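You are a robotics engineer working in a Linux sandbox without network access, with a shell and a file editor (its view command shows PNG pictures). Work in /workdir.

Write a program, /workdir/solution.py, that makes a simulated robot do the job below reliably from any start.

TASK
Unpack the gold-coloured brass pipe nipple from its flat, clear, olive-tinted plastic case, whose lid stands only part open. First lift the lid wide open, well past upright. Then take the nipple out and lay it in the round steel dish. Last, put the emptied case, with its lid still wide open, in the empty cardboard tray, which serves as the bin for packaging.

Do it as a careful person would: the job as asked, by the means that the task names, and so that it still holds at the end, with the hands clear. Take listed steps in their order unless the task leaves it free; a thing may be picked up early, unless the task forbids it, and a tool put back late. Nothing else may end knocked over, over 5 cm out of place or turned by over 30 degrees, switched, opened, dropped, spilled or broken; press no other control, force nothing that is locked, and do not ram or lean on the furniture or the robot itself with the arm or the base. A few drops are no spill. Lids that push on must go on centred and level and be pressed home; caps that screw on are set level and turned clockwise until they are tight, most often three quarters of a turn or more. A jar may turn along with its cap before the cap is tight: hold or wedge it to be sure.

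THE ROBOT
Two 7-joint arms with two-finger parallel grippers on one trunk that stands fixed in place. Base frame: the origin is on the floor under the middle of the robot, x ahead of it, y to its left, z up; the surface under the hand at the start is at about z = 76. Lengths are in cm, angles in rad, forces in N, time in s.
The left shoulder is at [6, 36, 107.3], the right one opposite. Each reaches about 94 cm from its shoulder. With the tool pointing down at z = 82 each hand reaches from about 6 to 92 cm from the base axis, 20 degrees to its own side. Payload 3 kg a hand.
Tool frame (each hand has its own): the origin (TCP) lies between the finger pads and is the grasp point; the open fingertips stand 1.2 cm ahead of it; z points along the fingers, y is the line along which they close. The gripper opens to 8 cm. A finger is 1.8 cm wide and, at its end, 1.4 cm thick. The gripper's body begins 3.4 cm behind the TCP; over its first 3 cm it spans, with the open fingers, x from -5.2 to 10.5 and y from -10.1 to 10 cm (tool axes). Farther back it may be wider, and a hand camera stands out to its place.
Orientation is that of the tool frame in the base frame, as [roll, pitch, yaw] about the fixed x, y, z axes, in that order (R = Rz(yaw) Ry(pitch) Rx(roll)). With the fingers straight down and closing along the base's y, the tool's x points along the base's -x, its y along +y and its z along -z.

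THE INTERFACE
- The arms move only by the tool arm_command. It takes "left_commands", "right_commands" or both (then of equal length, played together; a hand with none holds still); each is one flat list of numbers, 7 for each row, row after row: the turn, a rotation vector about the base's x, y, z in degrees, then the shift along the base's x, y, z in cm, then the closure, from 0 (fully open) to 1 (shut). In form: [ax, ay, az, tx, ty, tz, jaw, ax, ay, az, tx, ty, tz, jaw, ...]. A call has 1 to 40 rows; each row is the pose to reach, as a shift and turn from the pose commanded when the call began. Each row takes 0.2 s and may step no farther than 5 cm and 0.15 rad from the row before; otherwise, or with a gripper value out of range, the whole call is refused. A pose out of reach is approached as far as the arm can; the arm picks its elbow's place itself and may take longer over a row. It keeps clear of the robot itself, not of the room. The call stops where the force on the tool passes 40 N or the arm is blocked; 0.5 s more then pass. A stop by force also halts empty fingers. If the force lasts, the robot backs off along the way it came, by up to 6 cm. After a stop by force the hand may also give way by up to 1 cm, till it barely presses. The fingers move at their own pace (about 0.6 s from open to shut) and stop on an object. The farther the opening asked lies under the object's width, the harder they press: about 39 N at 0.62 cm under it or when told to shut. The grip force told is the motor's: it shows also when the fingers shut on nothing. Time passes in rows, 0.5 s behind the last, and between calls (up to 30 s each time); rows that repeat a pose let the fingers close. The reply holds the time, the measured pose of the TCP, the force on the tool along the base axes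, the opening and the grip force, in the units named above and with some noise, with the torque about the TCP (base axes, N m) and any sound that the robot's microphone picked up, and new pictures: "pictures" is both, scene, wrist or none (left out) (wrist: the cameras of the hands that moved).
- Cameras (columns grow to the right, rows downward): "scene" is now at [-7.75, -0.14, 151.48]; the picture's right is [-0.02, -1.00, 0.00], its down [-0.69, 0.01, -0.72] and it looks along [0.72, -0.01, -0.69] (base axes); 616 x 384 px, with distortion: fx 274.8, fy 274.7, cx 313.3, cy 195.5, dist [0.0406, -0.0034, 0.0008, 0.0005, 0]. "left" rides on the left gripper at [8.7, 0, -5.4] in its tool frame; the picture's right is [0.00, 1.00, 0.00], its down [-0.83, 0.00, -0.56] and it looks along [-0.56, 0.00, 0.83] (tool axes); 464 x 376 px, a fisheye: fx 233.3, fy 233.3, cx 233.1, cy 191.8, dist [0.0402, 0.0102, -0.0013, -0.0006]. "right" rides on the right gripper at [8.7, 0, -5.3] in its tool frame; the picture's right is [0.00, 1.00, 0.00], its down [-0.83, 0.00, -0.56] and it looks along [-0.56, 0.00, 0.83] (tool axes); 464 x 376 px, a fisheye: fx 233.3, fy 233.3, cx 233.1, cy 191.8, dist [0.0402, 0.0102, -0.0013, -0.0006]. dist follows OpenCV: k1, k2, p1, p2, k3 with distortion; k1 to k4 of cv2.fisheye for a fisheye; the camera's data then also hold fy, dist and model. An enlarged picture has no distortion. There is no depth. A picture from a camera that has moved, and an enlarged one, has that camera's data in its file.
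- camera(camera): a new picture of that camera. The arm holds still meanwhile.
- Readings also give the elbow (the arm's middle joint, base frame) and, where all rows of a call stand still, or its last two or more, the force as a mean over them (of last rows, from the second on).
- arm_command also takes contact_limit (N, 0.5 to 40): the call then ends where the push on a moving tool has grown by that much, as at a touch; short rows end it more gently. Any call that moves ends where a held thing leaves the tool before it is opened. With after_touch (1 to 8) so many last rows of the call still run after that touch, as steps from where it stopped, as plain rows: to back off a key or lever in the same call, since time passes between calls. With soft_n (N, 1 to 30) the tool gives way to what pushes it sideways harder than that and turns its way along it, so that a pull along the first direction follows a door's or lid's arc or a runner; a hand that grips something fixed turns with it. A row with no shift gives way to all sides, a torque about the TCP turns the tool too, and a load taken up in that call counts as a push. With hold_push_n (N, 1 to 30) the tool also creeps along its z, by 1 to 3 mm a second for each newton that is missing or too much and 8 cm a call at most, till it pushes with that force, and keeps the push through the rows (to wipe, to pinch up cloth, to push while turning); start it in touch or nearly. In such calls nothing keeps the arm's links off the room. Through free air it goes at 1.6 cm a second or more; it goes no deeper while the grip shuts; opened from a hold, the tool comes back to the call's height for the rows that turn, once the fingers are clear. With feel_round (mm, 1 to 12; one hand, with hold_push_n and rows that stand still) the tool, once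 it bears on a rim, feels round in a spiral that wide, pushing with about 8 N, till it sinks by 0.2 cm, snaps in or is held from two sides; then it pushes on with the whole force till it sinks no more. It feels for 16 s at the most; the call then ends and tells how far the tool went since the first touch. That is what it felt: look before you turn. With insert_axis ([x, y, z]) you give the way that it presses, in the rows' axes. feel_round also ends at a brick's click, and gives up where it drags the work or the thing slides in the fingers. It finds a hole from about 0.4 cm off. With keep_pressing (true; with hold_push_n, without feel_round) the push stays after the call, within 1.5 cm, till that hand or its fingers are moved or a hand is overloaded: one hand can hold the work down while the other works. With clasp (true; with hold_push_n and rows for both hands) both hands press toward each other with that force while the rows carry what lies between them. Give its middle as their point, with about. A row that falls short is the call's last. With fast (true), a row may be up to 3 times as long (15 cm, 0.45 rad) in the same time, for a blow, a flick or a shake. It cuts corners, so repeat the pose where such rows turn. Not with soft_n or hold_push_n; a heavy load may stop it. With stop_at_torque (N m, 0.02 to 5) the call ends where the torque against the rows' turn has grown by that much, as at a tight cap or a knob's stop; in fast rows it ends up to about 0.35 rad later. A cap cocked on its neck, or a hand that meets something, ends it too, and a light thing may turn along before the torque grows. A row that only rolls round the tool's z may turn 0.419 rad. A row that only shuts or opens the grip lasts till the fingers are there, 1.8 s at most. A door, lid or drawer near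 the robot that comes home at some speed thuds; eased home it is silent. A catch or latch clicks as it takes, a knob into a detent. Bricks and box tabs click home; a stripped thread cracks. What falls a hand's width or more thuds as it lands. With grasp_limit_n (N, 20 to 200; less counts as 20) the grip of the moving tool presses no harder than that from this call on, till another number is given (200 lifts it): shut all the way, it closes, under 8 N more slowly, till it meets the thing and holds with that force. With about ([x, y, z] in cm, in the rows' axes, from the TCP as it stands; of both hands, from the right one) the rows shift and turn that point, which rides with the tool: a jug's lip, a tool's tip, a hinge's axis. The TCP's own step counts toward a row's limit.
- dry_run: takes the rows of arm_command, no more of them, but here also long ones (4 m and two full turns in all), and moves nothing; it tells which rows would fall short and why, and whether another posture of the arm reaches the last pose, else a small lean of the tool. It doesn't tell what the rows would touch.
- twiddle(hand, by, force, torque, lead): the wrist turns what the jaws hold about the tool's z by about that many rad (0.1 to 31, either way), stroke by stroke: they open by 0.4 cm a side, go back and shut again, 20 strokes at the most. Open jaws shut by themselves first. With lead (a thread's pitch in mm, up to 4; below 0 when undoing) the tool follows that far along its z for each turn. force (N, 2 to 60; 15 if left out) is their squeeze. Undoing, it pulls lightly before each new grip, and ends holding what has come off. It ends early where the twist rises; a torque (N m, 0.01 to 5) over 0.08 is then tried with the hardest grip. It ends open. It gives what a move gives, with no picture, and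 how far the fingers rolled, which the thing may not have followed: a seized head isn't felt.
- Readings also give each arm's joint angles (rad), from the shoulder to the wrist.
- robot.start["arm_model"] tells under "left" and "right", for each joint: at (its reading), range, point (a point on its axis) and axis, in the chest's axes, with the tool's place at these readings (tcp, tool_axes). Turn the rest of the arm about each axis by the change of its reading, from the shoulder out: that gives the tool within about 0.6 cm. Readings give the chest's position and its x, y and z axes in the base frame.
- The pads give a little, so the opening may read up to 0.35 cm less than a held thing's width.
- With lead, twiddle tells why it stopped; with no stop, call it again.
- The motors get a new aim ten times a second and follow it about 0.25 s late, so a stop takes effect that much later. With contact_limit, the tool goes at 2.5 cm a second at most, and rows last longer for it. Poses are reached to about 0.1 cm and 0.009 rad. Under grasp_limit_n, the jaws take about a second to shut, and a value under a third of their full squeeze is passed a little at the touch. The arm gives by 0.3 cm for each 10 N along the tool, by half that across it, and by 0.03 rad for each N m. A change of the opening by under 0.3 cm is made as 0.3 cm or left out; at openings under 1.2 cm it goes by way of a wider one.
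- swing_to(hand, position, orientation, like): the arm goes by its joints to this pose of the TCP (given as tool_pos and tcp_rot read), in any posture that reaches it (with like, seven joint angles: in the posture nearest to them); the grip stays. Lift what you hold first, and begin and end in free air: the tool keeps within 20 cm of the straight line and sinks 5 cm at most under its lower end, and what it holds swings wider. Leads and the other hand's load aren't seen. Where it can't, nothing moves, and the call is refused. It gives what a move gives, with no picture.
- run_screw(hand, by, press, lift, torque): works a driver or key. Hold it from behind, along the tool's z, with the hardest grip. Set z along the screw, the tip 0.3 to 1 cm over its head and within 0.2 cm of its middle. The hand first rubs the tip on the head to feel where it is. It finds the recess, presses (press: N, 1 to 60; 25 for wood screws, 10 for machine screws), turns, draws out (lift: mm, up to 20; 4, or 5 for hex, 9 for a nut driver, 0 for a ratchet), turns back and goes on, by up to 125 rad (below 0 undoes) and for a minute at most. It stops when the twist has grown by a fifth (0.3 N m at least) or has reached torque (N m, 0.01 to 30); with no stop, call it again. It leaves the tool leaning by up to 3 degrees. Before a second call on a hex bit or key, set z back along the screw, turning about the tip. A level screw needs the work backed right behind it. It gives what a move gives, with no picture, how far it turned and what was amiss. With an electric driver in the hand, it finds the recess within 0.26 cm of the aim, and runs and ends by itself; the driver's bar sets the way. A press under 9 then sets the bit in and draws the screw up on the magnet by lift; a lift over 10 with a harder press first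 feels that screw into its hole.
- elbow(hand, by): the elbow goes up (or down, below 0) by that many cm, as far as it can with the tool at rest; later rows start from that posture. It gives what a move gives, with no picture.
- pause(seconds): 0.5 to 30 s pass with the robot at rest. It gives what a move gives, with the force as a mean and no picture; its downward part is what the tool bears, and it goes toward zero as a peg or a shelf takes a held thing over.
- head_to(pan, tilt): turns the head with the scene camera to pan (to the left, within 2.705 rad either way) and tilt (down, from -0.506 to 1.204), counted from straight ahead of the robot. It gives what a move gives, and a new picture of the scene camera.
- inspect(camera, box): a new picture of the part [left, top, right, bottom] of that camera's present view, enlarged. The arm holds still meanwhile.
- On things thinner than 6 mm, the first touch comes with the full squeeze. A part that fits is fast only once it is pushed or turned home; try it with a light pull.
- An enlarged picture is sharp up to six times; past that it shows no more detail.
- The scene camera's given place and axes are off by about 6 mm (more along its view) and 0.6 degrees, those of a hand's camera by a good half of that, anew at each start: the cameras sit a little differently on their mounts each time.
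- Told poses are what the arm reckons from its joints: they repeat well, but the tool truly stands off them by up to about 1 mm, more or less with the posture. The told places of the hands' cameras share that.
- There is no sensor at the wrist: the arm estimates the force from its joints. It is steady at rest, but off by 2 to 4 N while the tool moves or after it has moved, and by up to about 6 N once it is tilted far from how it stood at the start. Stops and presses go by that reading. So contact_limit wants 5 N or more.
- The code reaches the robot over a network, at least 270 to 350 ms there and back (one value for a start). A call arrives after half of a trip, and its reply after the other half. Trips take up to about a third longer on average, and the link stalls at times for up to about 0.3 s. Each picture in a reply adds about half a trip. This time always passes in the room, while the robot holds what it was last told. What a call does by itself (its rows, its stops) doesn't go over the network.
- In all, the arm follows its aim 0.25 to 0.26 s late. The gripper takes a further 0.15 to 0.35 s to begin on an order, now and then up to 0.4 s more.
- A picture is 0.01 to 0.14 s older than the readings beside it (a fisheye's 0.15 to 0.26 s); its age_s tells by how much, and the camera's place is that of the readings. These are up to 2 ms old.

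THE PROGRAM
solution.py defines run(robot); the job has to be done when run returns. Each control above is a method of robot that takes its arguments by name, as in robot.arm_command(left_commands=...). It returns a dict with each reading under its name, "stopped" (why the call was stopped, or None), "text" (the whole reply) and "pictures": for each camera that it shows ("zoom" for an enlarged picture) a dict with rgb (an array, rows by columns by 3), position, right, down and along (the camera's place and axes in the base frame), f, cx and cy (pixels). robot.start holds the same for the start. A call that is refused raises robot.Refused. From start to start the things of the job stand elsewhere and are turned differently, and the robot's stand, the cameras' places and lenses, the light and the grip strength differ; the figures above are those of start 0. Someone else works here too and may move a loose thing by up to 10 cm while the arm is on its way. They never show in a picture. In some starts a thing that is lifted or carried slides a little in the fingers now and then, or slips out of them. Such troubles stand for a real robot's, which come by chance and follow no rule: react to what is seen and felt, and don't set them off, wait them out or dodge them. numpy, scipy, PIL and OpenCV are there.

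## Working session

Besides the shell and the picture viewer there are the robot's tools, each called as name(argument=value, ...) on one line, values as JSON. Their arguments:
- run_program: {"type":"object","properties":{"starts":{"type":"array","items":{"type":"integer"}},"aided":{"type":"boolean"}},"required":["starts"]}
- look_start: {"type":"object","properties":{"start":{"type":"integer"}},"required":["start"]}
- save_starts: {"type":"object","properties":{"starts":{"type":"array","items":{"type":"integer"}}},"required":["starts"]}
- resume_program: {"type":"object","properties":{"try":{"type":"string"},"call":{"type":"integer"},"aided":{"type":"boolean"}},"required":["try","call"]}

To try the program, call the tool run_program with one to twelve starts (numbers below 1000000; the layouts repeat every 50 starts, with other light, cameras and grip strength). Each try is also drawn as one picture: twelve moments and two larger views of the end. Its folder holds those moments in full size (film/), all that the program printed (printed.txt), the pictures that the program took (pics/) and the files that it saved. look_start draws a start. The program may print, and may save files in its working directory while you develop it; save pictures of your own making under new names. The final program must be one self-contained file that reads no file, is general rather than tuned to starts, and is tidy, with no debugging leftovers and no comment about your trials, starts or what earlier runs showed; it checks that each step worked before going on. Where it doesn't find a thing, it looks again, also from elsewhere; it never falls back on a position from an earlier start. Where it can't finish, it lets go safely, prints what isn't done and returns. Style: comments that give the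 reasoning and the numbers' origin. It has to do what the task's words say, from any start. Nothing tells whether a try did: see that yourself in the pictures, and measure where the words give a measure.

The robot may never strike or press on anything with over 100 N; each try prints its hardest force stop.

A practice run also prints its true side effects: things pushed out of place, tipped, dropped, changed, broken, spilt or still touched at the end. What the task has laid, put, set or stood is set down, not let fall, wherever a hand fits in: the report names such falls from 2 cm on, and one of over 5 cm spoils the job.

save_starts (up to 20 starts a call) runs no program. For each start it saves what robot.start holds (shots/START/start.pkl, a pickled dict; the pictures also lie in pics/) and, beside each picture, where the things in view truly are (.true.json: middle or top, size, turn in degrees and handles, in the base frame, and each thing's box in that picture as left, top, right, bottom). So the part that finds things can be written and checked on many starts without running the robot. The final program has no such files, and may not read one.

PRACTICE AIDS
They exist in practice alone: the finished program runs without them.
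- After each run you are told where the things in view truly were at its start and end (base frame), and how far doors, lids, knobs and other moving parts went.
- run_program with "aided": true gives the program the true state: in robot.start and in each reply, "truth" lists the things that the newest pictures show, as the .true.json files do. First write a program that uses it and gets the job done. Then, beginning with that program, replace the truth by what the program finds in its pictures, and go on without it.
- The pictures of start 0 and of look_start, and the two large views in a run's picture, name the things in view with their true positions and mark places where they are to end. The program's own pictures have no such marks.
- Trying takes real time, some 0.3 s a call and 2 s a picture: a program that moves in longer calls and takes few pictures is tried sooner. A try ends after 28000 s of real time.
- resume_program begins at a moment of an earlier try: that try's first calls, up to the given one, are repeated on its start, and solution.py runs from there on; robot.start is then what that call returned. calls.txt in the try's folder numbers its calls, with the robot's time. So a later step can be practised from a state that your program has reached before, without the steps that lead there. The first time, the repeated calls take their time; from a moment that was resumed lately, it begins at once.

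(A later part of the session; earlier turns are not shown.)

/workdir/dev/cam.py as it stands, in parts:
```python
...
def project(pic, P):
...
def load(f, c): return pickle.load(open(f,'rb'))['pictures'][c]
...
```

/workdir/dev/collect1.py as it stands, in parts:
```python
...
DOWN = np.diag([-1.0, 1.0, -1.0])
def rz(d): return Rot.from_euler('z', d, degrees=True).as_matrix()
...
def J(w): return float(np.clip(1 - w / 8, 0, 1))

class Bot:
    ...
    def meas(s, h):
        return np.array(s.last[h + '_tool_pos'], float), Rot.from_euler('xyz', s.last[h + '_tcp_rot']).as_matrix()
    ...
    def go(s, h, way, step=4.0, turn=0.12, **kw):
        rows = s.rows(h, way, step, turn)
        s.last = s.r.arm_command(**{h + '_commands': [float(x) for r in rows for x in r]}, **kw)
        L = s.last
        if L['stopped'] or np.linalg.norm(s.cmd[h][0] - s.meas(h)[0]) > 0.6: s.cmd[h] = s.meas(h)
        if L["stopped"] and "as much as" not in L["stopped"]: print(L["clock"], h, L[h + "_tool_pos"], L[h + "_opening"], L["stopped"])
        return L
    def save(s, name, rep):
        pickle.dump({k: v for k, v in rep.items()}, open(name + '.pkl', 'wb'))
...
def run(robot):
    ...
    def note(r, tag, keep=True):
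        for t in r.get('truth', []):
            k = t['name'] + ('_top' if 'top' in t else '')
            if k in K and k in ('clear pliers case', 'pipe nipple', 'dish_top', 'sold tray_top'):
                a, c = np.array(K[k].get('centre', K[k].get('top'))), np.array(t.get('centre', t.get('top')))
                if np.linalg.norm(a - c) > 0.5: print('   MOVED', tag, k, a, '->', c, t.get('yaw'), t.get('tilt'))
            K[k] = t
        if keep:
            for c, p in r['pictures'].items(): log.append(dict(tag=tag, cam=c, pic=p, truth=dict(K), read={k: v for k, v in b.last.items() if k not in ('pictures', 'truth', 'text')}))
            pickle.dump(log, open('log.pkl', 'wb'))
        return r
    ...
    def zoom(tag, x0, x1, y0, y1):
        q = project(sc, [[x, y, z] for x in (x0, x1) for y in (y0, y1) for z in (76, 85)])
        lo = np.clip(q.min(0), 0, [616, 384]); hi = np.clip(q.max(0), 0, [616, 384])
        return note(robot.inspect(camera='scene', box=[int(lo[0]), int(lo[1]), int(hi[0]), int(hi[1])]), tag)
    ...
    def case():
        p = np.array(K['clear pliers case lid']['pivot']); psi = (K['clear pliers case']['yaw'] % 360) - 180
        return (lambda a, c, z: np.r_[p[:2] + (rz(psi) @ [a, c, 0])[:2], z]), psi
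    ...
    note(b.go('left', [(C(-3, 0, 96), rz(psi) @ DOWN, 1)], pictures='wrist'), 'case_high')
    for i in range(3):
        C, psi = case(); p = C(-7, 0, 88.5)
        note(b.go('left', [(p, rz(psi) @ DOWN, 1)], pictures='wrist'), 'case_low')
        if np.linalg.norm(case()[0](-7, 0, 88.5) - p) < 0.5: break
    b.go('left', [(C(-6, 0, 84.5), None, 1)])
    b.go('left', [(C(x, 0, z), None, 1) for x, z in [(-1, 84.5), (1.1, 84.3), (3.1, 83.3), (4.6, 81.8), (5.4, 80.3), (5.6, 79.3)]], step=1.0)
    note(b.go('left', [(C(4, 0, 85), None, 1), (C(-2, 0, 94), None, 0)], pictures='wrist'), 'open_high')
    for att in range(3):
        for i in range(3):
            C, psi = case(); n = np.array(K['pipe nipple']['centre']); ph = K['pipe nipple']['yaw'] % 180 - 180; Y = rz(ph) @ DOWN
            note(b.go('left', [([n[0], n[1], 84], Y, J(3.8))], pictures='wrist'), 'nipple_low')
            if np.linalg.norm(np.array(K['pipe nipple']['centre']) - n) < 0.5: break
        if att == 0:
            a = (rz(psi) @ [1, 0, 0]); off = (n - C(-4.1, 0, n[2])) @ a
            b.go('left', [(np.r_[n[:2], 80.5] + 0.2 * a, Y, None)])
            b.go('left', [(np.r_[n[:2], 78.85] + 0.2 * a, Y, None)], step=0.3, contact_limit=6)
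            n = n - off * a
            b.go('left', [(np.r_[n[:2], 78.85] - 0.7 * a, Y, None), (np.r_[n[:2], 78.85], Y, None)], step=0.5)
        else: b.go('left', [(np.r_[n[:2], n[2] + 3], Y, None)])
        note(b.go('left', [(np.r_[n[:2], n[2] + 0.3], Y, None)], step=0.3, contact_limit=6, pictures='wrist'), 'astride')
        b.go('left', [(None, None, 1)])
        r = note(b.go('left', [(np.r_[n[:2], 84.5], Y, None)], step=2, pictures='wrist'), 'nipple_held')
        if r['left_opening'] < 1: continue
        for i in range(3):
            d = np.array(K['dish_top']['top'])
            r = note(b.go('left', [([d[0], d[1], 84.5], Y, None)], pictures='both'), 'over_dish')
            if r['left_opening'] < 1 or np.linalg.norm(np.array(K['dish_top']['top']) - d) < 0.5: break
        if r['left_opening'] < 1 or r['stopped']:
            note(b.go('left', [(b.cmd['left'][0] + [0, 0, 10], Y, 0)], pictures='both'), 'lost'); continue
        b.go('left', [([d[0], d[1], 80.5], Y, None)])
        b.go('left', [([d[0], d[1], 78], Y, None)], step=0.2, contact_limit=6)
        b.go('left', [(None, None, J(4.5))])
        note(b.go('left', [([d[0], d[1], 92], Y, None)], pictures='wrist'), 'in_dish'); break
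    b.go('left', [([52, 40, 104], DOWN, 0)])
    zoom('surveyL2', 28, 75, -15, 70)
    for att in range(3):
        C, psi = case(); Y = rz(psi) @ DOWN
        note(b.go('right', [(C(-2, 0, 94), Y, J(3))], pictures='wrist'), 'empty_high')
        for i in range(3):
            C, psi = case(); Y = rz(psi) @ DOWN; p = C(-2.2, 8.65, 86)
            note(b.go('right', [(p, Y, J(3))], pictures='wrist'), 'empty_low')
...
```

resume_program(try="007_start2", call=23, aided=true)

```text
start 2: the program ran to its end; ended at 146 s after 37 calls; force stops 0; side effects: none; picture: runs/008_start2/film.png
truly, at the start (base frame, cm): clear pliers case lid middle [53.3, 5.0, 81.6], turned to 71.0 degrees (shut 0.0, open 170.0); pipe nipple middle [51.7, 4.9, 77.4], turned -90.0 degrees; dish top [47.5, 41.6, 77.4], turned -92.0 degrees; clear pliers case middle [49.8, 4.6, 76.7], turned -180.0 degrees; sold tray top [50.0, -28.0, 76.5], turned 0.0 degrees; coin middle [63.0, -14.0, 76.1], turned -90.0 degrees; lot ticket middle [68.0, -23.0, 76.0], turned -90.0 degrees; rubber stamp middle [86.0, -18.0, 79.9], turned -90.0 degrees; microfibre cloth middle [76.2, 1.8, 76.3], its own corners [[64.8, 13.6, 76.3], [64.3, -8.8, 76.3], [86.9, -9.5, 76.3], [87.4, 12.9, 76.4]], 100% lying open; steel parts dish middle [47.5, 41.6, 78.1], turned -92.0 degrees; sold tray middle [50.0, -28.0, 78.9], turned 0.0 degrees; ink pad middle [87.0, -31.0, 76.8], turned -90.0 degrees; steel bench block middle [67.0, 35.0, 77.1], turned -90.0 degrees; cash box key middle [98.9, -4.2, 79.6], turned to 0.0 degrees (shut 0.0, open 90.0); loose impact socket middle [66.0, 49.0, 78.8], turned -90.0 degrees; oily rag middle [67.0, -48.3, 76.1], its own corners [[55.1, -36.3, 76.1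], [55.0, -60.1, 76.1], [78.4, -60.6, 76.1], [79.0, -36.6, 76.1]], 100% lying open
truly, at the end (base frame, cm): clear pliers case lid middle [58.7, 10.6, 77.4], turned to 170.0 degrees (shut 0.0, open 170.0); pipe nipple middle [47.5, 41.6, 78.6], turned -88.0 degrees; dish top [47.5, 41.6, 77.4], turned -92.0 degrees; clear pliers case middle [50.5, 9.6, 76.7], turned -176.0 degrees; sold tray top [50.0, -28.0, 76.5], turned 0.0 degrees; steel parts dish middle [47.5, 41.6, 78.1], turned -92.0 degrees; microfibre cloth middle [76.2, 1.8, 76.3], its own corners [[64.8, 13.6, 76.3], [64.3, -8.8, 76.3], [86.9, -9.5, 76.3], [87.4, 12.9, 76.4]], 100% lying open; loose impact socket middle [66.0, 49.0, 78.8], turned -90.0 degrees; steel bench block middle [67.0, 35.0, 77.1], turned -90.0 degrees; wire brush middle [75.0, 22.0, 78.0], turned 0.0 degrees; chrome socket middle [75.0, 49.0, 78.0], turned -90.0 degrees; machinist riser block middle [78.0, 35.0, 77.1], turned -90.0 degrees; lot ticket middle [68.0, -23.0, 76.0], turned -90.0 degrees; sold tray middle [50.0, -28.0, 78.9], turned 0.0 degrees; greasy socket middle [83.0, 49.0, 78.5], turned -90.0 degrees; pliers handle middle [75.6, 60.3, 77.0], turned to 0.8 degrees (shut 0.0, open 32.0)
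truly, parts that move: clear pliers case lid turns from 0 (shut) to 170 (open) degrees: 71 at the start, 71 to 170 on the way, 170 at the end; cash box key turns from 0 (shut) to 90 (open) degrees: 0 at the start, 0 to 0 on the way, 0 at the end; pliers handle turns from 0 (shut) to 32 (open) degrees: 1.2 at the start, 0.8 to 1.2 on the way, 0.8 at the end; pliers handle turns from 0 (shut) to 32 (open) degrees: 0.8 at the start, 0.8 to 0.8 on the way, 0.8 at the end; pliers handle turns from 0 (shut) to 32 (open) degrees: 1.2 at the start, 1.2 to 1.2 on the way, 1.2 at the end
deep down 77.4 op 2.99 0.2 F 1.9 [49.8, 4.6, 76.7] tilt 0 lid 167.7 
  shut 77.41 op 0.17 20.1 F 3.7 [49.8, 4.5, 76.7] tilt 0 lid 170.0 
  up2 79.26 op 0.17 20.0 F -0.4 [49.8, 4.5, 78.5] tilt 0 lid 170.0 
  shake 79.36 op 0.15 19.8 F 1.1 [49.7, 4.6, 78.3] tilt 2 lid 170.0 
  shake2 80.23 op 0.15 19.9 F 0.4 [49.7, 4.6, 78.9] tilt 4 lid 170.0 
  left 87.97 op 2.96 0.0 F 1.3 [49.9, 4.6, 76.7] tilt 0 lid 170.0 
front down 77.42 op 2.96 0.1 F 2.0 [49.9, 4.6, 76.7] tilt 0 lid 170.0 stopped in row 19 (right hand): the force on the tool change
  shut 77.44 op 0.15 20.0 F 2.3 [49.8, 4.6, 76.7] tilt 0 lid 170.0 
  up2 79.37 op 0.15 19.7 F 0.2 [49.7, 4.8, 78.6] tilt 1 lid 170.0 
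  shake 79.39 op 0.15 20.3 F 0.8 [49.8, 4.7, 78.6] tilt 1 lid 170.0 
  shake2 80.43 op 0.17 19.8 F 0.2 [49.8, 4.7, 79.1] tilt 2 lid 170.0 
  left 87.98 op 3.03 0.2 F 0.6 [49.8, 4.9, 76.7] tilt 0 lid 170.0 
hinge down 77.96 op 1.84 0.0 F 2.0 [49.9, 4.9, 77.2] tilt 7 lid 170.0 
  shut 77.99 op 0.61 20.2 F 2.0 [49.7, 4.9, 77.2] tilt 7 lid 170.0 
  up2 79.99 op 0.61 20.3 F -0.5 [49.7, 4.9, 79.2] tilt 7 lid 170.0 
  shake 79.99 op 0.61 20.2 F 0.1 [49.7, 4.9, 79.2] tilt 7 lid 170.0 
  shake2 80.99 op 0.0 14.9 F 1.2 [49.9, 10.0, 76.7] tilt 0 lid 170.0 stopped in row 6 (right hand): the held thing left the tool;
  left 87.95 op 1.8 0.0 F 2.1 [50.6, 9.6, 76.7] tilt 0 lid 170.0 
spread down 77.6 op 2.99 0.0 F 1.4 [50.6, 9.6, 76.7] tilt 0 lid 170.0 
  shut 77.59 op 4.91 0.1 F 1.5 [50.5, 9.6, 76.7] tilt 0 lid 170.0 
  up2 79.56 op 4.91 0.0 F 0.0 [50.6, 9.7, 78.7] tilt 0 lid 170.0 
  shake 79.67 op 4.91 0.1 F 0.6 [50.6, 9.7, 78.8] tilt 0 lid 170.0 
  shake2 80.52 op 4.91 0.0 F -0.5 [50.5, 9.6, 79.7] tilt 0 lid 170.0 
  left 88.03 op 2.96 0.0 F 2.4 [50.5, 9.6, 76.7] tilt 0 lid 170.0
```

```bash
cd /workdir; python - <<'E'
s=open('dev/collect1.py').read()
i=s.index("    for att in range(3):\n        C, psi = case(); Y = rz(psi) @ DOWN\n        note(b.go('right'")
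s=s[:i]+'''    for att in range(3):
        for i in range(3):
            C, psi = case(); Y = rz(psi + 90) @ DOWN; p = C(-4.1, 0, 90)
            note(b.go('right', [(p, Y, J(2))], pictures='wrist'), 'empty_low')
            if np.linalg.norm(case()[0](-4.1, 0, 90) - p) < 0.5: break
        z0 = K['clear pliers case']['centre'][2] - 76.7
        b.go('right', [(np.r_[p[:2], 79.5 + z0], Y, None)])
        b.go('right', [(np.r_[p[:2], 77.85 + z0], Y, None)], step=0.3, contact_limit=6)
        b.go('right', [(None, None, J(6))])
        r = note(b.go('right', [(np.r_[p[:2], 85.5], Y, None)], step=2, pictures='wrist'), 'case_held')
        lost = lambda r: r['stopped'] or r['right_opening'] > 5.5
        if not lost(r):
            for i in range(3):
                t = np.array(K['sold tray_top']['top']); ty = K['sold tray_top']['yaw']; Y = rz(ty + 90) @ DOWN; q = t + rz(ty) @ [-4.1 + 1, 0, 0]
                r = note(b.go('right', [(np.r_[q[:2], 85.5], Y, None)], step=3, pictures='both'), 'over_tray')
                if lost(r) or np.linalg.norm(np.array(K['sold tray_top']['top']) - t) < 0.5: break
        if lost(r):
            print('LOST', r['right_opening'])
            note(b.go('right', [(b.cmd['right'][0] + [0, 0, 10], Y, 0)], pictures='both'), 'lost'); continue
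        b.go('right', [(np.r_[q[:2], 80], Y, None)], step=2)
        r = b.go('right', [(np.r_[q[:2], 77.6], Y, None)], step=0.2, contact_limit=6); print('set', r['right_tool_pos'][2], r['right_opening'])
        b.go('right', [(None, None, J(3))])
        note(b.go('right', [(np.r_[q[:2], 88], Y, None), (np.r_[t[:2] + [0, 5], 100], Y, 0)], pictures='wrist'), 'in_tray'); break
    b.go('right', [([50, -40, 106], DOWN, 0)])
    zoom('surveyR2', 28, 75, -65, 20)
'''
s=s.replace("if np.linalg.norm(a - c) > 0.5: print('   MOVED', tag, k, a, '->', c, t.get('yaw'), t.get('tilt'))",
"""if np.linalg.norm(a - c) > 0.5 and (tag, k[:4]) not in [('astride', 'pipe'), ('in_dish', 'pipe'), ('in_tray', 'clea')]:
                    h = 'left' if k[0] == 'p' else 'right'
                    if (tag, k[:4]) in [('nipple_held', 'pipe'), ('over_dish', 'pipe'), ('case_held', 'clea'), ('over_tray', 'clea')]: print(tag, np.round(c - b.meas(h)[0], 1), t.get('tilt'), end='; ')
                    else: print('MOVED', b.last['clock'], tag, k, a, '->', c, t.get('yaw'), t.get('tilt'))""")
open('dev/collect2.py','w').write(s); open('solution.py','w').write(s)
E
```

```text
(no output)
```

run_program(starts=[7,8,9,10,11,12,13,14], aided=true)

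```text
start 7: the program ran to its end; ended at 82 s after 36 calls; force stops 0; side effects: none; picture: runs/009_start7/film.png
truly, at the start (base frame, cm): clear pliers case lid middle [58.3, 0.0, 81.6], turned to 71.0 degrees (shut 0.0, open 170.0); pipe nipple middle [56.7, -0.1, 77.4], turned -90.0 degrees; dish top [55.8, 47.1, 77.4], turned -103.0 degrees; clear pliers case middle [54.8, -0.4, 76.7], turned -180.0 degrees; sold tray top [55.0, -33.0, 76.5], turned 0.0 degrees; sold tray middle [55.0, -33.0, 78.9], turned 0.0 degrees; steel bench block middle [72.0, 30.0, 77.1], turned -90.0 degrees; steel parts dish middle [55.8, 47.1, 78.1], turned -103.0 degrees; lot ticket middle [73.0, -28.0, 76.0], turned -90.0 degrees; loose impact socket middle [71.0, 44.0, 78.8], turned -90.0 degrees; wire brush middle [80.0, 17.0, 78.0], turned 0.0 degrees; machinist riser block middle [83.0, 30.0, 77.1], turned -90.0 degrees; chrome socket middle [80.0, 44.0, 78.0], turned -90.0 degrees; steel flat bar middle [50.0, -57.0, 76.4], turned -90.0 degrees
truly, at the end (base frame, cm): clear pliers case lid middle [60.1, -32.9, 77.9], turned to 170.0 degrees (shut 0.0, open 170.0); pipe nipple middle [55.9, 47.2, 78.6], turned -89.0 degrees; dish top [55.8, 47.1, 77.4], turned -103.0 degrees; clear pliers case middle [51.8, -33.4, 77.2], turned -180.0 degrees; sold tray top [55.0, -33.0, 76.5], turned 0.0 degrees; steel parts dish middle [55.8, 47.1, 78.1], turned -103.0 degrees; sold tray middle [55.0, -33.0, 78.8], turned 0.0 degrees; loose impact socket middle [71.0, 44.0, 78.8], turned -90.0 degrees; steel flat bar middle [50.0, -57.0, 76.4], turned -90.0 degrees; steel bench block middle [72.0, 30.0, 77.1], turned -90.0 degrees; chrome socket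 middle [80.0, 44.0, 78.0], turned -90.0 degrees; oily rag middle [71.9, -53.3, 76.1], its own corners [[60.1, -41.3, 76.1], [60.0, -65.1, 76.1], [83.3, -65.6, 76.1], [84.0, -41.6, 76.1]], 100% lying open; lot ticket middle [73.0, -28.0, 76.0], turned -90.0 degrees; pliers handle middle [80.6, 55.3, 77.0], turned to 0.8 degrees (shut 0.0, open 32.0); machinist riser block middle [83.0, 30.0, 77.1], turned -90.0 degrees; flat screwdriver middle [79.5, 64.0, 77.6], turned 0.0 degrees
truly, parts that move: clear pliers case lid turns from 0 (shut) to 170 (open) degrees: 71 at the start, 71 to 170 on the way, 170 at the end; oil sprayer trigger turns from 0 (shut) to 20 (open) degrees: -0 at the start, -0 to -0 on the way, -0 at the end; vice jaw slides from 0 (shut) to 80 (open) mm: 0 at the start, 0 to 0 on the way, 0 at the end; pliers handle turns from 0 (shut) to 32 (open) degrees: 1.2 at the start, 0.8 to 1.2 on the way, 0.8 at the end
nipple_held [-0.  -0.  -0.4] 60; over_dish [ 0.  -0.  -0.4] 56; case_held [-0.  -0.4 -1.3] 0; over_tray [-0.  -0.4 -1.3] 0; set 78.41 5.11

start 8: the program ran to its end; ended at 79 s after 36 calls; force stops 0; side effects: none; picture: runs/009_start8/film.png
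truly, at the start (base frame, cm): clear pliers case lid middle [48.3, -5.0, 81.6], turned to 71.0 degrees (shut 0.0, open 170.0); pipe nipple middle [46.7, -5.1, 77.4], turned -90.0 degrees; dish top [42.4, 26.5, 77.4], turned -103.0 degrees; clear pliers case middle [44.8, -5.4, 76.7], turned -180.0 degrees; sold tray top [45.0, -38.0, 76.5], turned 0.0 degrees; lot ticket middle [63.0, -33.0, 76.0], turned -90.0 degrees; coin middle [58.0, -24.0, 76.1], turned -90.0 degrees; rubber stamp middle [81.0, -28.0, 79.9], turned -90.0 degrees; sold tray middle [45.0, -38.0, 78.9], turned 0.0 degrees; ink pad middle [82.0, -41.0, 76.8], turned -90.0 degrees; microfibre cloth middle [71.2, -8.2, 76.3], its own corners [[59.8, 3.6, 76.3], [59.3, -18.9, 76.3], [81.9, -19.5, 76.3], [82.4, 2.9, 76.4]], 100% lying open; steel bench block middle [62.0, 25.0, 77.1], turned -90.0 degrees; steel parts dish middle [42.4, 26.5, 78.1], turned -103.0 degrees; wire brush middle [70.0, 12.0, 78.0], turned 0.0 degrees; oily rag middle [61.9, -58.3, 76.1], its own corners [[50.1, -46.3, 76.1], [50.0, -70.1, 76.1], [73.3, -70.6, 76.1], [74.0, -46.6, 76.1]], 100% lying open; machinist riser block middle [73.0, 25.0, 77.1], turned -90.0 degrees
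truly, at the end (base frame, cm): clear pliers case lid middle [50.2, -38.0, 77.9], turned to 170.0 degrees (shut 0.0, open 170.0); pipe nipple middle [42.3, 26.4, 78.6], turned -89.0 degrees; dish top [42.4, 26.5, 77.4], turned -103.0 degrees; clear pliers case middle [41.9, -38.4, 77.2], turned -180.0 degrees; sold tray top [45.0, -38.0, 76.5], turned 0.0 degrees; loose impact socket middle [61.0, 39.0, 78.8], turned -90.0 degrees; sold tray middle [45.0, -38.0, 78.8], turned 0.0 degrees; steel parts dish middle [42.4, 26.5, 78.1], turned -103.0 degrees; chrome socket middle [70.0, 39.0, 78.0], turned -90.0 degrees; steel bench block middle [62.0, 25.0, 77.1], turned -90.0 degrees; lot ticket middle [63.0, -33.0, 76.0], turned -90.0 degrees; pliers handle middle [70.6, 50.3, 77.0], turned to 0.8 degrees (shut 0.0, open 32.0); flat screwdriver middle [69.5, 59.0, 77.6], turned 0.0 degrees; combination pliers middle [69.4, 52.6, 76.9], turned 0.0 degrees; greasy socket middle [78.0, 39.0, 78.5], turned -90.0 degrees; oily rag middle [61.9, -58.3, 76.1], its own corners [[50.1, -46.3, 76.1], [50.0, -70.1, 76.1], [73.3, -70.6, 76.1], [74.0, -46.6, 76.1]], 100% lying open
truly, parts that move: clear pliers case lid turns from 0 (shut) to 170 (open) degrees: 71 at the start, 71 to 170 on the way, 170 at the end; pliers handle turns from 0 (shut) to 32 (open) degrees: 0.8 at the start, 0.8 to 1.2 on the way, 0.8 at the end
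nipple_held [ 0.  -0.  -0.3] 60; over_dish [-0.1 -0.1 -0.3] 60; case_held [ 0.  -0.4 -1.1] 0; over_tray [ 0.  -0.4 -1.1] 0; set 78.31 4.99

start 9: the program ran to its end; ended at 80 s after 36 calls; force stops 0; side effects: none; picture: runs/009_start9/film.png
truly, at the start (base frame, cm): clear pliers case lid middle [53.3, 5.0, 81.6], turned to 71.0 degrees (shut 0.0, open 170.0); pipe nipple middle [51.7, 4.9, 77.4], turned -90.0 degrees; dish top [49.9, 40.3, 77.4], turned 12.0 degrees; clear pliers case middle [49.8, 4.6, 76.7], turned -180.0 degrees; sold tray top [50.0, -28.0, 76.5], turned 0.0 degrees; sold tray middle [50.0, -28.0, 78.9], turned 0.0 degrees; steel parts dish middle [49.9, 40.3, 78.1], turned 12.0 degrees; steel bench block middle [67.0, 35.0, 77.1], turned -90.0 degrees; lot ticket middle [68.0, -23.0, 76.0], turned -90.0 degrees; wire brush middle [75.0, 22.0, 78.0], turned 0.0 degrees; loose impact socket middle [66.0, 49.0, 78.8], turned -90.0 degrees; machinist riser block middle [78.0, 35.0, 77.1], turned -90.0 degrees; microfibre cloth middle [76.2, 1.8, 76.3], its own corners [[64.8, 13.6, 76.3], [64.3, -8.9, 76.3], [86.9, -9.5, 76.3], [87.4, 12.9, 76.4]], 100% lying open; chrome socket middle [75.0, 49.0, 78.0], turned -90.0 degrees; rubber stamp middle [86.0, -18.0, 79.9], turned -90.0 degrees; greasy socket middle [83.0, 49.0, 78.5], turned -90.0 degrees
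truly, at the end (base frame, cm): clear pliers case lid middle [55.2, -27.9, 77.9], turned to 170.0 degrees (shut 0.0, open 170.0); pipe nipple middle [49.9, 40.3, 78.6], turned -88.0 degrees; dish top [49.9, 40.3, 77.4], turned 12.0 degrees; clear pliers case middle [46.9, -28.4, 77.2], turned -180.0 degrees; sold tray top [50.0, -28.0, 76.5], turned 0.0 degrees; steel parts dish middle [49.9, 40.3, 78.1], turned 12.0 degrees; loose impact socket middle [66.0, 49.0, 78.8], turned -90.0 degrees; sold tray middle [50.0, -28.0, 78.8], turned 0.0 degrees; steel bench block middle [67.0, 35.0, 77.1], turned -90.0 degrees; steel flat bar middle [45.0, -52.0, 76.4], turned -90.0 degrees; oily rag middle [66.9, -48.3, 76.1], its own corners [[55.1, -36.3, 76.1], [55.0, -60.1, 76.1], [78.3, -60.6, 76.1], [79.0, -36.6, 76.1]], 100% lying open; chrome socket middle [75.0, 49.0, 78.0], turned -90.0 degrees; oil sprayer trigger middle [62.3, -73.0, 98.5], turned to -0.0 degrees (shut 0.0, open 20.0); machinist riser block middle [78.0, 35.0, 77.1], turned -90.0 degrees; lot ticket middle [68.0, -23.0, 76.0], turned -90.0 degrees; vice jaw middle [37.5, -71.0, 83.0], slid to 0.0 (shut 0.0, open 8.0)
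truly, parts that move: clear pliers case lid turns from 0 (shut) to 170 (open) degrees: 71 at the start, 71 to 170 on the way, 170 at the end; oil sprayer trigger turns from 0 (shut) to 20 (open) degrees: -0 at the start, -0 to -0 on the way, -0 at the end; vice jaw slides from 0 (shut) to 80 (open) mm: 0 at the start, 0 to 0 on the way, 0 at the end; pliers handle turns from 0 (shut) to 32 (open) degrees: 1.2 at the start, 0.8 to 1.2 on the way, 0.8 at the end
nipple_held [ 0.  -0.1 -0.3] 60; over_dish [-0.  -0.  -0.4] 60; case_held [-0.  -0.4 -1.2] 0; over_tray [-0.1 -0.3 -1.2] 0; set 78.39 5.07

start 10: the program ran to its end; ended at 81 s after 36 calls; force stops 0; side effects: none; picture: runs/009_start10/film.png
truly, at the start (base frame, cm): clear pliers case lid middle [48.3, -5.0, 81.6], turned to 71.0 degrees (shut 0.0, open 170.0); pipe nipple middle [46.7, -5.1, 77.4], turned -90.0 degrees; dish top [45.7, 30.7, 77.4], turned -38.0 degrees; clear pliers case middle [44.8, -5.4, 76.7], turned -180.0 degrees; sold tray top [45.0, -38.0, 76.5], turned 0.0 degrees; coin middle [58.0, -24.0, 76.1], turned -90.0 degrees; lot ticket middle [63.0, -33.0, 76.0], turned -90.0 degrees; sold tray middle [45.0, -38.0, 78.9], turned 0.0 degrees; spray bottle trigger middle [89.3, 37.0, 98.5], turned to -0.0 degrees (shut 0.0, open 20.0); steel bench block middle [62.0, 25.0, 77.1], turned -90.0 degrees; rubber stamp middle [81.0, -28.0, 79.9], turned -90.0 degrees; wire brush middle [70.0, 12.0, 78.0], turned 0.0 degrees; machinist riser block middle [73.0, 25.0, 77.1], turned -90.0 degrees; microfibre cloth middle [71.2, -8.2, 76.3], its own corners [[59.8, 3.6, 76.3], [59.3, -18.9, 76.3], [81.9, -19.5, 76.3], [82.4, 2.9, 76.4]], 100% lying open; loose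 impact socket middle [61.0, 39.0, 78.8], turned -90.0 degrees; ink pad middle [82.0, -41.0, 76.8], turned -90.0 degrees
truly, at the end (base frame, cm): clear pliers case lid middle [50.2, -37.9, 77.9], turned to 170.0 degrees (shut 0.0, open 170.0); pipe nipple middle [45.8, 30.6, 78.6], turned -88.0 degrees; dish top [45.7, 30.7, 77.4], turned -38.0 degrees; clear pliers case middle [42.0, -38.3, 77.2], turned -180.0 degrees; sold tray top [45.0, -38.0, 76.5], turned 0.0 degrees; loose impact socket middle [61.0, 39.0, 78.8], turned -90.0 degrees; sold tray middle [45.0, -38.0, 78.8], turned 0.0 degrees; steel parts dish middle [45.7, 30.7, 78.1], turned -38.0 degrees; chrome socket middle [70.0, 39.0, 78.0], turned -90.0 degrees; steel bench block middle [62.0, 25.0, 77.1], turned -90.0 degrees; lot ticket middle [63.0, -33.0, 76.0], turned -90.0 degrees; pliers handle middle [70.6, 50.3, 77.0], turned to 0.8 degrees (shut 0.0, open 32.0); flat screwdriver middle [69.5, 59.0, 77.6], turned 0.0 degrees; combination pliers middle [69.4, 52.6, 76.9], turned 0.0 degrees; greasy socket middle [78.0, 39.0, 78.5], turned -90.0 degrees; oily rag middle [61.9, -58.3, 76.1], its own corners [[50.1, -46.3, 76.1], [50.0, -70.1, 76.1], [73.3, -70.6, 76.1], [74.0, -46.6, 76.1]], 100% lying open
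truly, parts that move: clear pliers case lid turns from 0 (shut) to 170 (open) degrees: 71 at the start, 71 to 170 on the way, 170 at the end; spray bottle trigger turns from 0 (shut) to 20 (open) degrees: -0 at the start, -0 to -0 on the way, -0 at the end; pliers handle turns from 0 (shut) to 32 (open) degrees: 0.8 at the start, 0.8 to 1.2 on the way, 0.8 at the end; oil sprayer trigger turns from 0 (shut) to 20 (open) degrees: -0 at the start, -0 to -0 on the way, -0 at the end
nipple_held [ 0.1 -0.  -0.3] 60; over_dish [ 0.  -0.1 -0.3] 60; case_held [ 0.  -0.4 -1.1] 0; over_tray [ 0.  -0.4 -1.2] 0; set 78.36 5.02

start 11: the program ran to its end; ended at 79 s after 36 calls; force stops 0; side effects: none; picture: runs/009_start11/film.png
truly, at the start (base frame, cm): clear pliers case lid middle [58.3, 5.0, 81.6], turned to 71.0 degrees (shut 0.0, open 170.0); pipe nipple middle [56.7, 4.9, 77.4], turned -90.0 degrees; dish top [54.7, 25.0, 77.4], turned -179.0 degrees; clear pliers case middle [54.8, 4.6, 76.7], turned -180.0 degrees; sold tray top [55.0, -28.0, 76.5], turned 0.0 degrees; steel parts dish middle [54.7, 25.0, 78.1], turned -179.0 degrees; steel bench block middle [72.0, 35.0, 77.1], turned -90.0 degrees; sold tray middle [55.0, -28.0, 78.9], turned 0.0 degrees; loose impact socket middle [71.0, 49.0, 78.8], turned -90.0 degrees; lot ticket middle [73.0, -23.0, 76.0], turned -90.0 degrees; machinist riser block middle [83.0, 35.0, 77.1], turned -90.0 degrees; chrome socket middle [80.0, 49.0, 78.0], turned -90.0 degrees; wire brush middle [80.0, 22.0, 78.0], turned 0.0 degrees
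truly, at the end (base frame, cm): clear pliers case lid middle [60.2, -27.9, 77.9], turned to 170.0 degrees (shut 0.0, open 170.0); pipe nipple middle [54.7, 24.9, 78.6], turned -88.0 degrees; dish top [54.7, 25.0, 77.4], turned -179.0 degrees; clear pliers case middle [51.9, -28.3, 77.2], turned -180.0 degrees; sold tray top [55.0, -28.0, 76.5], turned 0.0 degrees; steel parts dish middle [54.7, 25.0, 78.1], turned -179.0 degrees; sold tray middle [55.0, -28.0, 78.8], turned 0.0 degrees; steel flat bar middle [50.0, -52.0, 76.4], turned -90.0 degrees; loose impact socket middle [71.0, 49.0, 78.8], turned -90.0 degrees; steel bench block middle [72.0, 35.0, 77.1], turned -90.0 degrees; oil sprayer trigger middle [67.3, -73.0, 98.5], turned to -0.0 degrees (shut 0.0, open 20.0); oily rag middle [71.9, -48.3, 76.1], its own corners [[60.1, -36.3, 76.1], [60.0, -60.1, 76.1], [83.3, -60.6, 76.1], [84.0, -36.6, 76.1]], 100% lying open; vice jaw middle [42.5, -71.0, 83.0], slid to 0.0 (shut 0.0, open 8.0); chrome socket middle [80.0, 49.0, 78.0], turned -90.0 degrees; machinist riser block middle [83.0, 35.0, 77.1], turned -90.0 degrees; lot ticket middle [73.0, -23.0, 76.0], turned -90.0 degrees
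truly, parts that move: clear pliers case lid turns from 0 (shut) to 170 (open) degrees: 71 at the start, 71 to 170 on the way, 170 at the end; oil sprayer trigger turns from 0 (shut) to 20 (open) degrees: -0 at the start, -0 to -0 on the way, -0 at the end; vice jaw slides from 0 (shut) to 80 (open) mm: 0 at the start, 0 to 0 on the way, 0 at the end; vice screw bar turns from 0 (shut) to 200 (open) degrees: 0 at the start, 0 to 0 on the way, 0 at the end; pliers handle turns from 0 (shut) to 32 (open) degrees: 1.2 at the start, 0.8 to 1.2 on the way, 0.8 at the end
nipple_held [-0.  -0.  -0.4] 60; over_dish [ 0.  -0.  -0.4] 60; case_held [-0.  -0.4 -1.1] 0; over_tray [ 0.  -0.4 -1.2] 0; set 78.31 5.04

start 12: the program ran to its end; ended at 80 s after 36 calls; force stops 0; side effects: none; picture: runs/009_start12/film.png
truly, at the start (base frame, cm): clear pliers case lid middle [53.3, 0.0, 81.6], turned to 71.0 degrees (shut 0.0, open 170.0); pipe nipple middle [51.7, -0.1, 77.4], turned -90.0 degrees; dish top [49.6, 35.9, 77.4], turned -17.0 degrees; clear pliers case middle [49.8, -0.4, 76.7], turned -180.0 degrees; sold tray top [50.0, -33.0, 76.5], turned 0.0 degrees; steel parts dish middle [49.6, 35.9, 78.1], turned -17.0 degrees; steel bench block middle [67.0, 30.0, 77.1], turned -90.0 degrees; loose impact socket middle [66.0, 44.0, 78.8], turned -90.0 degrees; coin middle [63.0, -19.0, 76.1], turned -90.0 degrees; lot ticket middle [68.0, -28.0, 76.0], turned -90.0 degrees; chrome socket middle [75.0, 44.0, 78.0], turned -90.0 degrees; machinist riser block middle [78.0, 30.0, 77.1], turned -90.0 degrees; rubber stamp middle [86.0, -23.0, 79.9], turned -90.0 degrees; sold tray middle [50.0, -33.0, 78.9], turned 0.0 degrees; wire brush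 middle [75.0, 17.0, 78.0], turned 0.0 degrees; microfibre cloth middle [76.2, -3.2, 76.3], its own corners [[64.8, 8.6, 76.3], [64.3, -13.9, 76.3], [86.9, -14.5, 76.3], [87.4, 7.9, 76.4]], 100% lying open
truly, at the end (base frame, cm): clear pliers case lid middle [55.2, -33.0, 77.9], turned to 170.0 degrees (shut 0.0, open 170.0); pipe nipple middle [49.6, 35.9, 78.6], turned -88.0 degrees; dish top [49.6, 35.9, 77.4], turned -17.0 degrees; clear pliers case middle [46.9, -33.4, 77.2], turned -180.0 degrees; sold tray top [50.0, -33.0, 76.5], turned 0.0 degrees; steel parts dish middle [49.6, 35.9, 78.1], turned -17.0 degrees; loose impact socket middle [66.0, 44.0, 78.8], turned -90.0 degrees; sold tray middle [50.0, -33.0, 78.8], turned 0.0 degrees; steel bench block middle [67.0, 30.0, 77.1], turned -90.0 degrees; steel flat bar middle [45.0, -57.0, 76.4], turned -90.0 degrees; chrome socket middle [75.0, 44.0, 78.0], turned -90.0 degrees; oily rag middle [66.9, -53.3, 76.1], its own corners [[55.1, -41.3, 76.1], [55.0, -65.1, 76.1], [78.3, -65.6, 76.1], [79.0, -41.6, 76.1]], 100% lying open; lot ticket middle [68.0, -28.0, 76.0], turned -90.0 degrees; machinist riser block middle [78.0, 30.0, 77.1], turned -90.0 degrees; pliers handle middle [75.6, 55.3, 77.0], turned to 0.8 degrees (shut 0.0, open 32.0); combination pliers middle [74.4, 57.6, 76.9], turned 0.0 degrees
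truly, parts that move: clear pliers case lid turns from 0 (shut) to 170 (open) degrees: 71 at the start, 71 to 170 on the way, 170 at the end; oil sprayer trigger turns from 0 (shut) to 20 (open) degrees: -0 at the start, -0 to -0 on the way, -0 at the end; vice jaw slides from 0 (shut) to 80 (open) mm: 0 at the start, 0 to 0 on the way, 0 at the end; pliers handle turns from 0 (shut) to 32 (open) degrees: 1.2 at the start, 0.8 to 1.2 on the way, 0.8 at the end
nipple_held [-0.  -0.  -0.4] 60; over_dish [ 0.  -0.  -0.4] 60; case_held [-0.  -0.4 -1.1] 0; over_tray [-0.  -0.4 -1.1] 0; set 78.31 5.02

start 13: the program ran to its end; ended at 80 s after 36 calls; force stops 0; side effects: none; picture: runs/009_start13/film.png
truly, at the start (base frame, cm): clear pliers case lid middle [58.3, 0.0, 81.6], turned to 71.0 degrees (shut 0.0, open 170.0); pipe nipple middle [56.7, -0.1, 77.4], turned -90.0 degrees; dish top [55.8, 44.5, 77.4], turned 92.0 degrees; clear pliers case middle [54.8, -0.4, 76.7], turned -180.0 degrees; sold tray top [55.0, -33.0, 76.5], turned 0.0 degrees; steel bench block middle [72.0, 30.0, 77.1], turned -90.0 degrees; wire brush middle [80.0, 17.0, 78.0], turned 0.0 degrees; machinist riser block middle [83.0, 30.0, 77.1], turned -90.0 degrees; loose impact socket middle [71.0, 44.0, 78.8], turned -90.0 degrees; sold tray middle [55.0, -33.0, 78.9], turned 0.0 degrees; steel parts dish middle [55.8, 44.5, 78.1], turned 92.0 degrees; chrome socket middle [80.0, 44.0, 78.0], turned -90.0 degrees; coin middle [68.0, -19.0, 76.1], turned -90.0 degrees; greasy socket middle [88.0, 44.0, 78.5], turned -90.0 degrees; microfibre cloth middle [81.2, -3.2, 76.3], its own corners [[69.8, 8.6, 76.3], [69.3, -13.9, 76.3], [91.9, -14.5, 76.3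], [92.4, 7.9, 76.4]], 100% lying open; lot ticket middle [73.0, -28.0, 76.0], turned -90.0 degrees
truly, at the end (base frame, cm): clear pliers case lid middle [60.1, -33.0, 77.9], turned to 170.0 degrees (shut 0.0, open 170.0); pipe nipple middle [55.7, 44.4, 78.6], turned -87.0 degrees; dish top [55.8, 44.5, 77.4], turned 92.0 degrees; clear pliers case middle [51.9, -33.4, 77.2], turned -180.0 degrees; sold tray top [55.0, -33.0, 76.5], turned 0.0 degrees; steel parts dish middle [55.8, 44.5, 78.1], turned 92.0 degrees; sold tray middle [55.0, -33.0, 78.8], turned 0.0 degrees; loose impact socket middle [71.0, 44.0, 78.8], turned -90.0 degrees; steel flat bar middle [50.0, -57.0, 76.4], turned -90.0 degrees; steel bench block middle [72.0, 30.0, 77.1], turned -90.0 degrees; chrome socket middle [80.0, 44.0, 78.0], turned -90.0 degrees; oily rag middle [71.9, -53.3, 76.1], its own corners [[60.1, -41.3, 76.1], [60.0, -65.1, 76.1], [83.3, -65.6, 76.1], [84.0, -41.6, 76.1]], 100% lying open; lot ticket middle [73.0, -28.0, 76.0], turned -90.0 degrees; pliers handle middle [80.6, 55.3, 77.0], turned to 0.8 degrees (shut 0.0, open 32.0); machinist riser block middle [83.0, 30.0, 77.1], turned -90.0 degrees; flat screwdriver middle [79.5, 64.0, 77.6], turned 0.0 degrees
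truly, parts that move: clear pliers case lid turns from 0 (shut) to 170 (open) degrees: 71 at the start, 71 to 170 on the way, 170 at the end; oil sprayer trigger turns from 0 (shut) to 20 (open) degrees: -0 at the start, -0 to -0 on the way, -0 at the end; vice jaw slides from 0 (shut) to 80 (open) mm: 0 at the start, 0 to 0 on the way, 0 at the end; pliers handle turns from 0 (shut) to 32 (open) degrees: 1.2 at the start, 0.8 to 1.2 on the way, 0.8 at the end
nipple_held [ 0.  -0.  -0.3] 60; over_dish [ 0.  -0.1 -0.4] 60; case_held [ 0.  -0.4 -1.1] 0; over_tray [ 0.  -0.4 -1.2] 0; set 78.32 4.96

start 14: the program ran to its end; ended at 81 s after 36 calls; force stops 0; side effects: none; picture: runs/009_start14/film.png
truly, at the start (base frame, cm): clear pliers case lid middle [48.3, 5.0, 81.6], turned to 71.0 degrees (shut 0.0, open 170.0); pipe nipple middle [46.7, 4.9, 77.4], turned -90.0 degrees; dish top [42.4, 32.4, 77.4], turned 101.0 degrees; clear pliers case middle [44.8, 4.6, 76.7], turned -180.0 degrees; sold tray top [45.0, -28.0, 76.5], turned 0.0 degrees; lot ticket middle [63.0, -23.0, 76.0], turned -90.0 degrees; sold tray middle [45.0, -28.0, 78.9], turned 0.0 degrees; steel parts dish middle [42.4, 32.4, 78.1], turned 101.0 degrees; steel bench block middle [62.0, 35.0, 77.1], turned -90.0 degrees; rubber stamp middle [81.0, -18.0, 79.9], turned -90.0 degrees; wire brush middle [70.0, 22.0, 78.0], turned 0.0 degrees; ink pad middle [82.0, -31.0, 76.8], turned -90.0 degrees; oily rag middle [61.9, -48.3, 76.1], its own corners [[50.1, -36.3, 76.1], [50.0, -60.1, 76.1], [73.3, -60.6, 76.1], [74.0, -36.6, 76.1]], 100% lying open; machinist riser block middle [73.0, 35.0, 77.1], turned -90.0 degrees; loose impact socket middle [61.0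, 49.0, 78.8], turned -90.0 degrees; microfibre cloth middle [71.2, 1.8, 76.3], its own corners [[59.8, 13.6, 76.3], [59.3, -8.9, 76.3], [81.9, -9.5, 76.3], [82.4, 12.9, 76.4]], 100% lying open
truly, at the end (base frame, cm): clear pliers case lid middle [50.1, -27.9, 77.9], turned to 170.0 degrees (shut 0.0, open 170.0); pipe nipple middle [42.4, 32.4, 78.6], turned -89.0 degrees; dish top [42.4, 32.4, 77.4], turned 101.0 degrees; clear pliers case middle [41.8, -28.4, 77.2], turned -180.0 degrees; sold tray top [45.0, -28.0, 76.5], turned 0.0 degrees; loose impact socket middle [61.0, 49.0, 78.8], turned -90.0 degrees; steel bench block middle [62.0, 35.0, 77.1], turned -90.0 degrees; steel parts dish middle [42.4, 32.4, 78.1], turned 101.0 degrees; sold tray middle [45.0, -28.0, 78.8], turned 0.0 degrees; chrome socket middle [70.0, 49.0, 78.0], turned -90.0 degrees; oily rag middle [61.9, -48.3, 76.1], its own corners [[50.1, -36.3, 76.1], [50.0, -60.1, 76.1], [73.3, -60.6, 76.1], [74.0, -36.6, 76.1]], 100% lying open; steel flat bar middle [40.0, -52.0, 76.4], turned -90.0 degrees; machinist riser block middle [73.0, 35.0, 77.1], turned -90.0 degrees; oil sprayer trigger middle [57.3, -73.0, 98.5], turned to -0.0 degrees (shut 0.0, open 20.0); lot ticket middle [63.0, -23.0, 76.0], turned -90.0 degrees; greasy socket middle [78.0, 49.0, 78.5], turned -90.0 degrees
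truly, parts that move: clear pliers case lid turns from 0 (shut) to 170 (open) degrees: 71 at the start, 71 to 170 on the way, 170 at the end; oil sprayer trigger turns from 0 (shut) to 20 (open) degrees: -0 at the start, -0 to -0 on the way, -0 at the end; vice jaw slides from 0 (shut) to 80 (open) mm: 0 at the start, 0 to 0 on the way, 0 at the end; pliers handle turns from 0 (shut) to 32 (open) degrees: 1.2 at the start, 1.2 to 1.2 on the way, 1.2 at the end; spray bottle trigger turns from 0 (shut) to 20 (open) degrees: -0 at the start, -0 to -0 on the way, -0 at the end
nipple_held [ 0.  -0.1 -0.3] 60; over_dish [-0.  -0.1 -0.3] 60; case_held [ 0.  -0.4 -1.2] 0; over_tray [ 0.  -0.4 -1.1] 0; set 78.34 5.04
```

```bash
cd /workdir; cat > dev/data.py <<'E'
import pickle, glob, re
def entries(tags=None, cam=None, pat='runs/*/log.pkl'):
    for f in sorted(glob.glob(pat)):
        for i, e in enumerate(pickle.load(open(f, 'rb'))):
            if (tags is None or e['tag'] in tags) and (cam is None or (e['cam'] in cam)):
                e['id'] = f.split('/')[1] + f':{i}:' + e['tag'] + ':' + e['cam']; yield e
E
cat > /tmp/t.py <<'E'
import sys; sys.path.insert(0,'dev')
from cam import *; from data import *
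from PIL import Image
def top(pic,c,half,z,res=0.15):
    n=int(2*half/res); g=(np.arange(n)-n/2+.5)*res
    P=np.stack(np.broadcast_arrays(c[0]-g[:,None],c[1]-g[None,:],z),-1)
    uv=project(pic,P).astype(np.float32)
    return cv2.remap(pic['rgb'],uv[...,0],uv[...,1],cv2.INTER_LINEAR)
rows=[]
for tags in (['surveyL'],['case_low'],['open_high'],['in_tray']):
    a=[];b=[]
    for e in list(entries(tags))[:13:2][:7]:
        c=e['truth']['clear pliers case lid']['pivot']
        im=top(e['pic'],c,18,76.7)
        l=np.log(cv2.GaussianBlur(im.astype(np.float32),(0,0),1)+4); O=2*l[...,1]-l[...,0]-l[...,2]; O-=np.median(O)
        a.append(im); b.append(cv2.applyColorMap(np.clip((O+0.1)/0.5*255,0,255).astype(np.uint8),cv2.COLORMAP_TURBO)[...,::-1])
    rows+= [np.hstack(a+[a[0]*0]*(7-len(a))),np.hstack(b+[a[0]*0]*(7-len(a)))]
Image.fromarray(np.vstack(rows)).save('/tmp/m.png')
E
python /tmp/t.py
```

```text
(no output)
```

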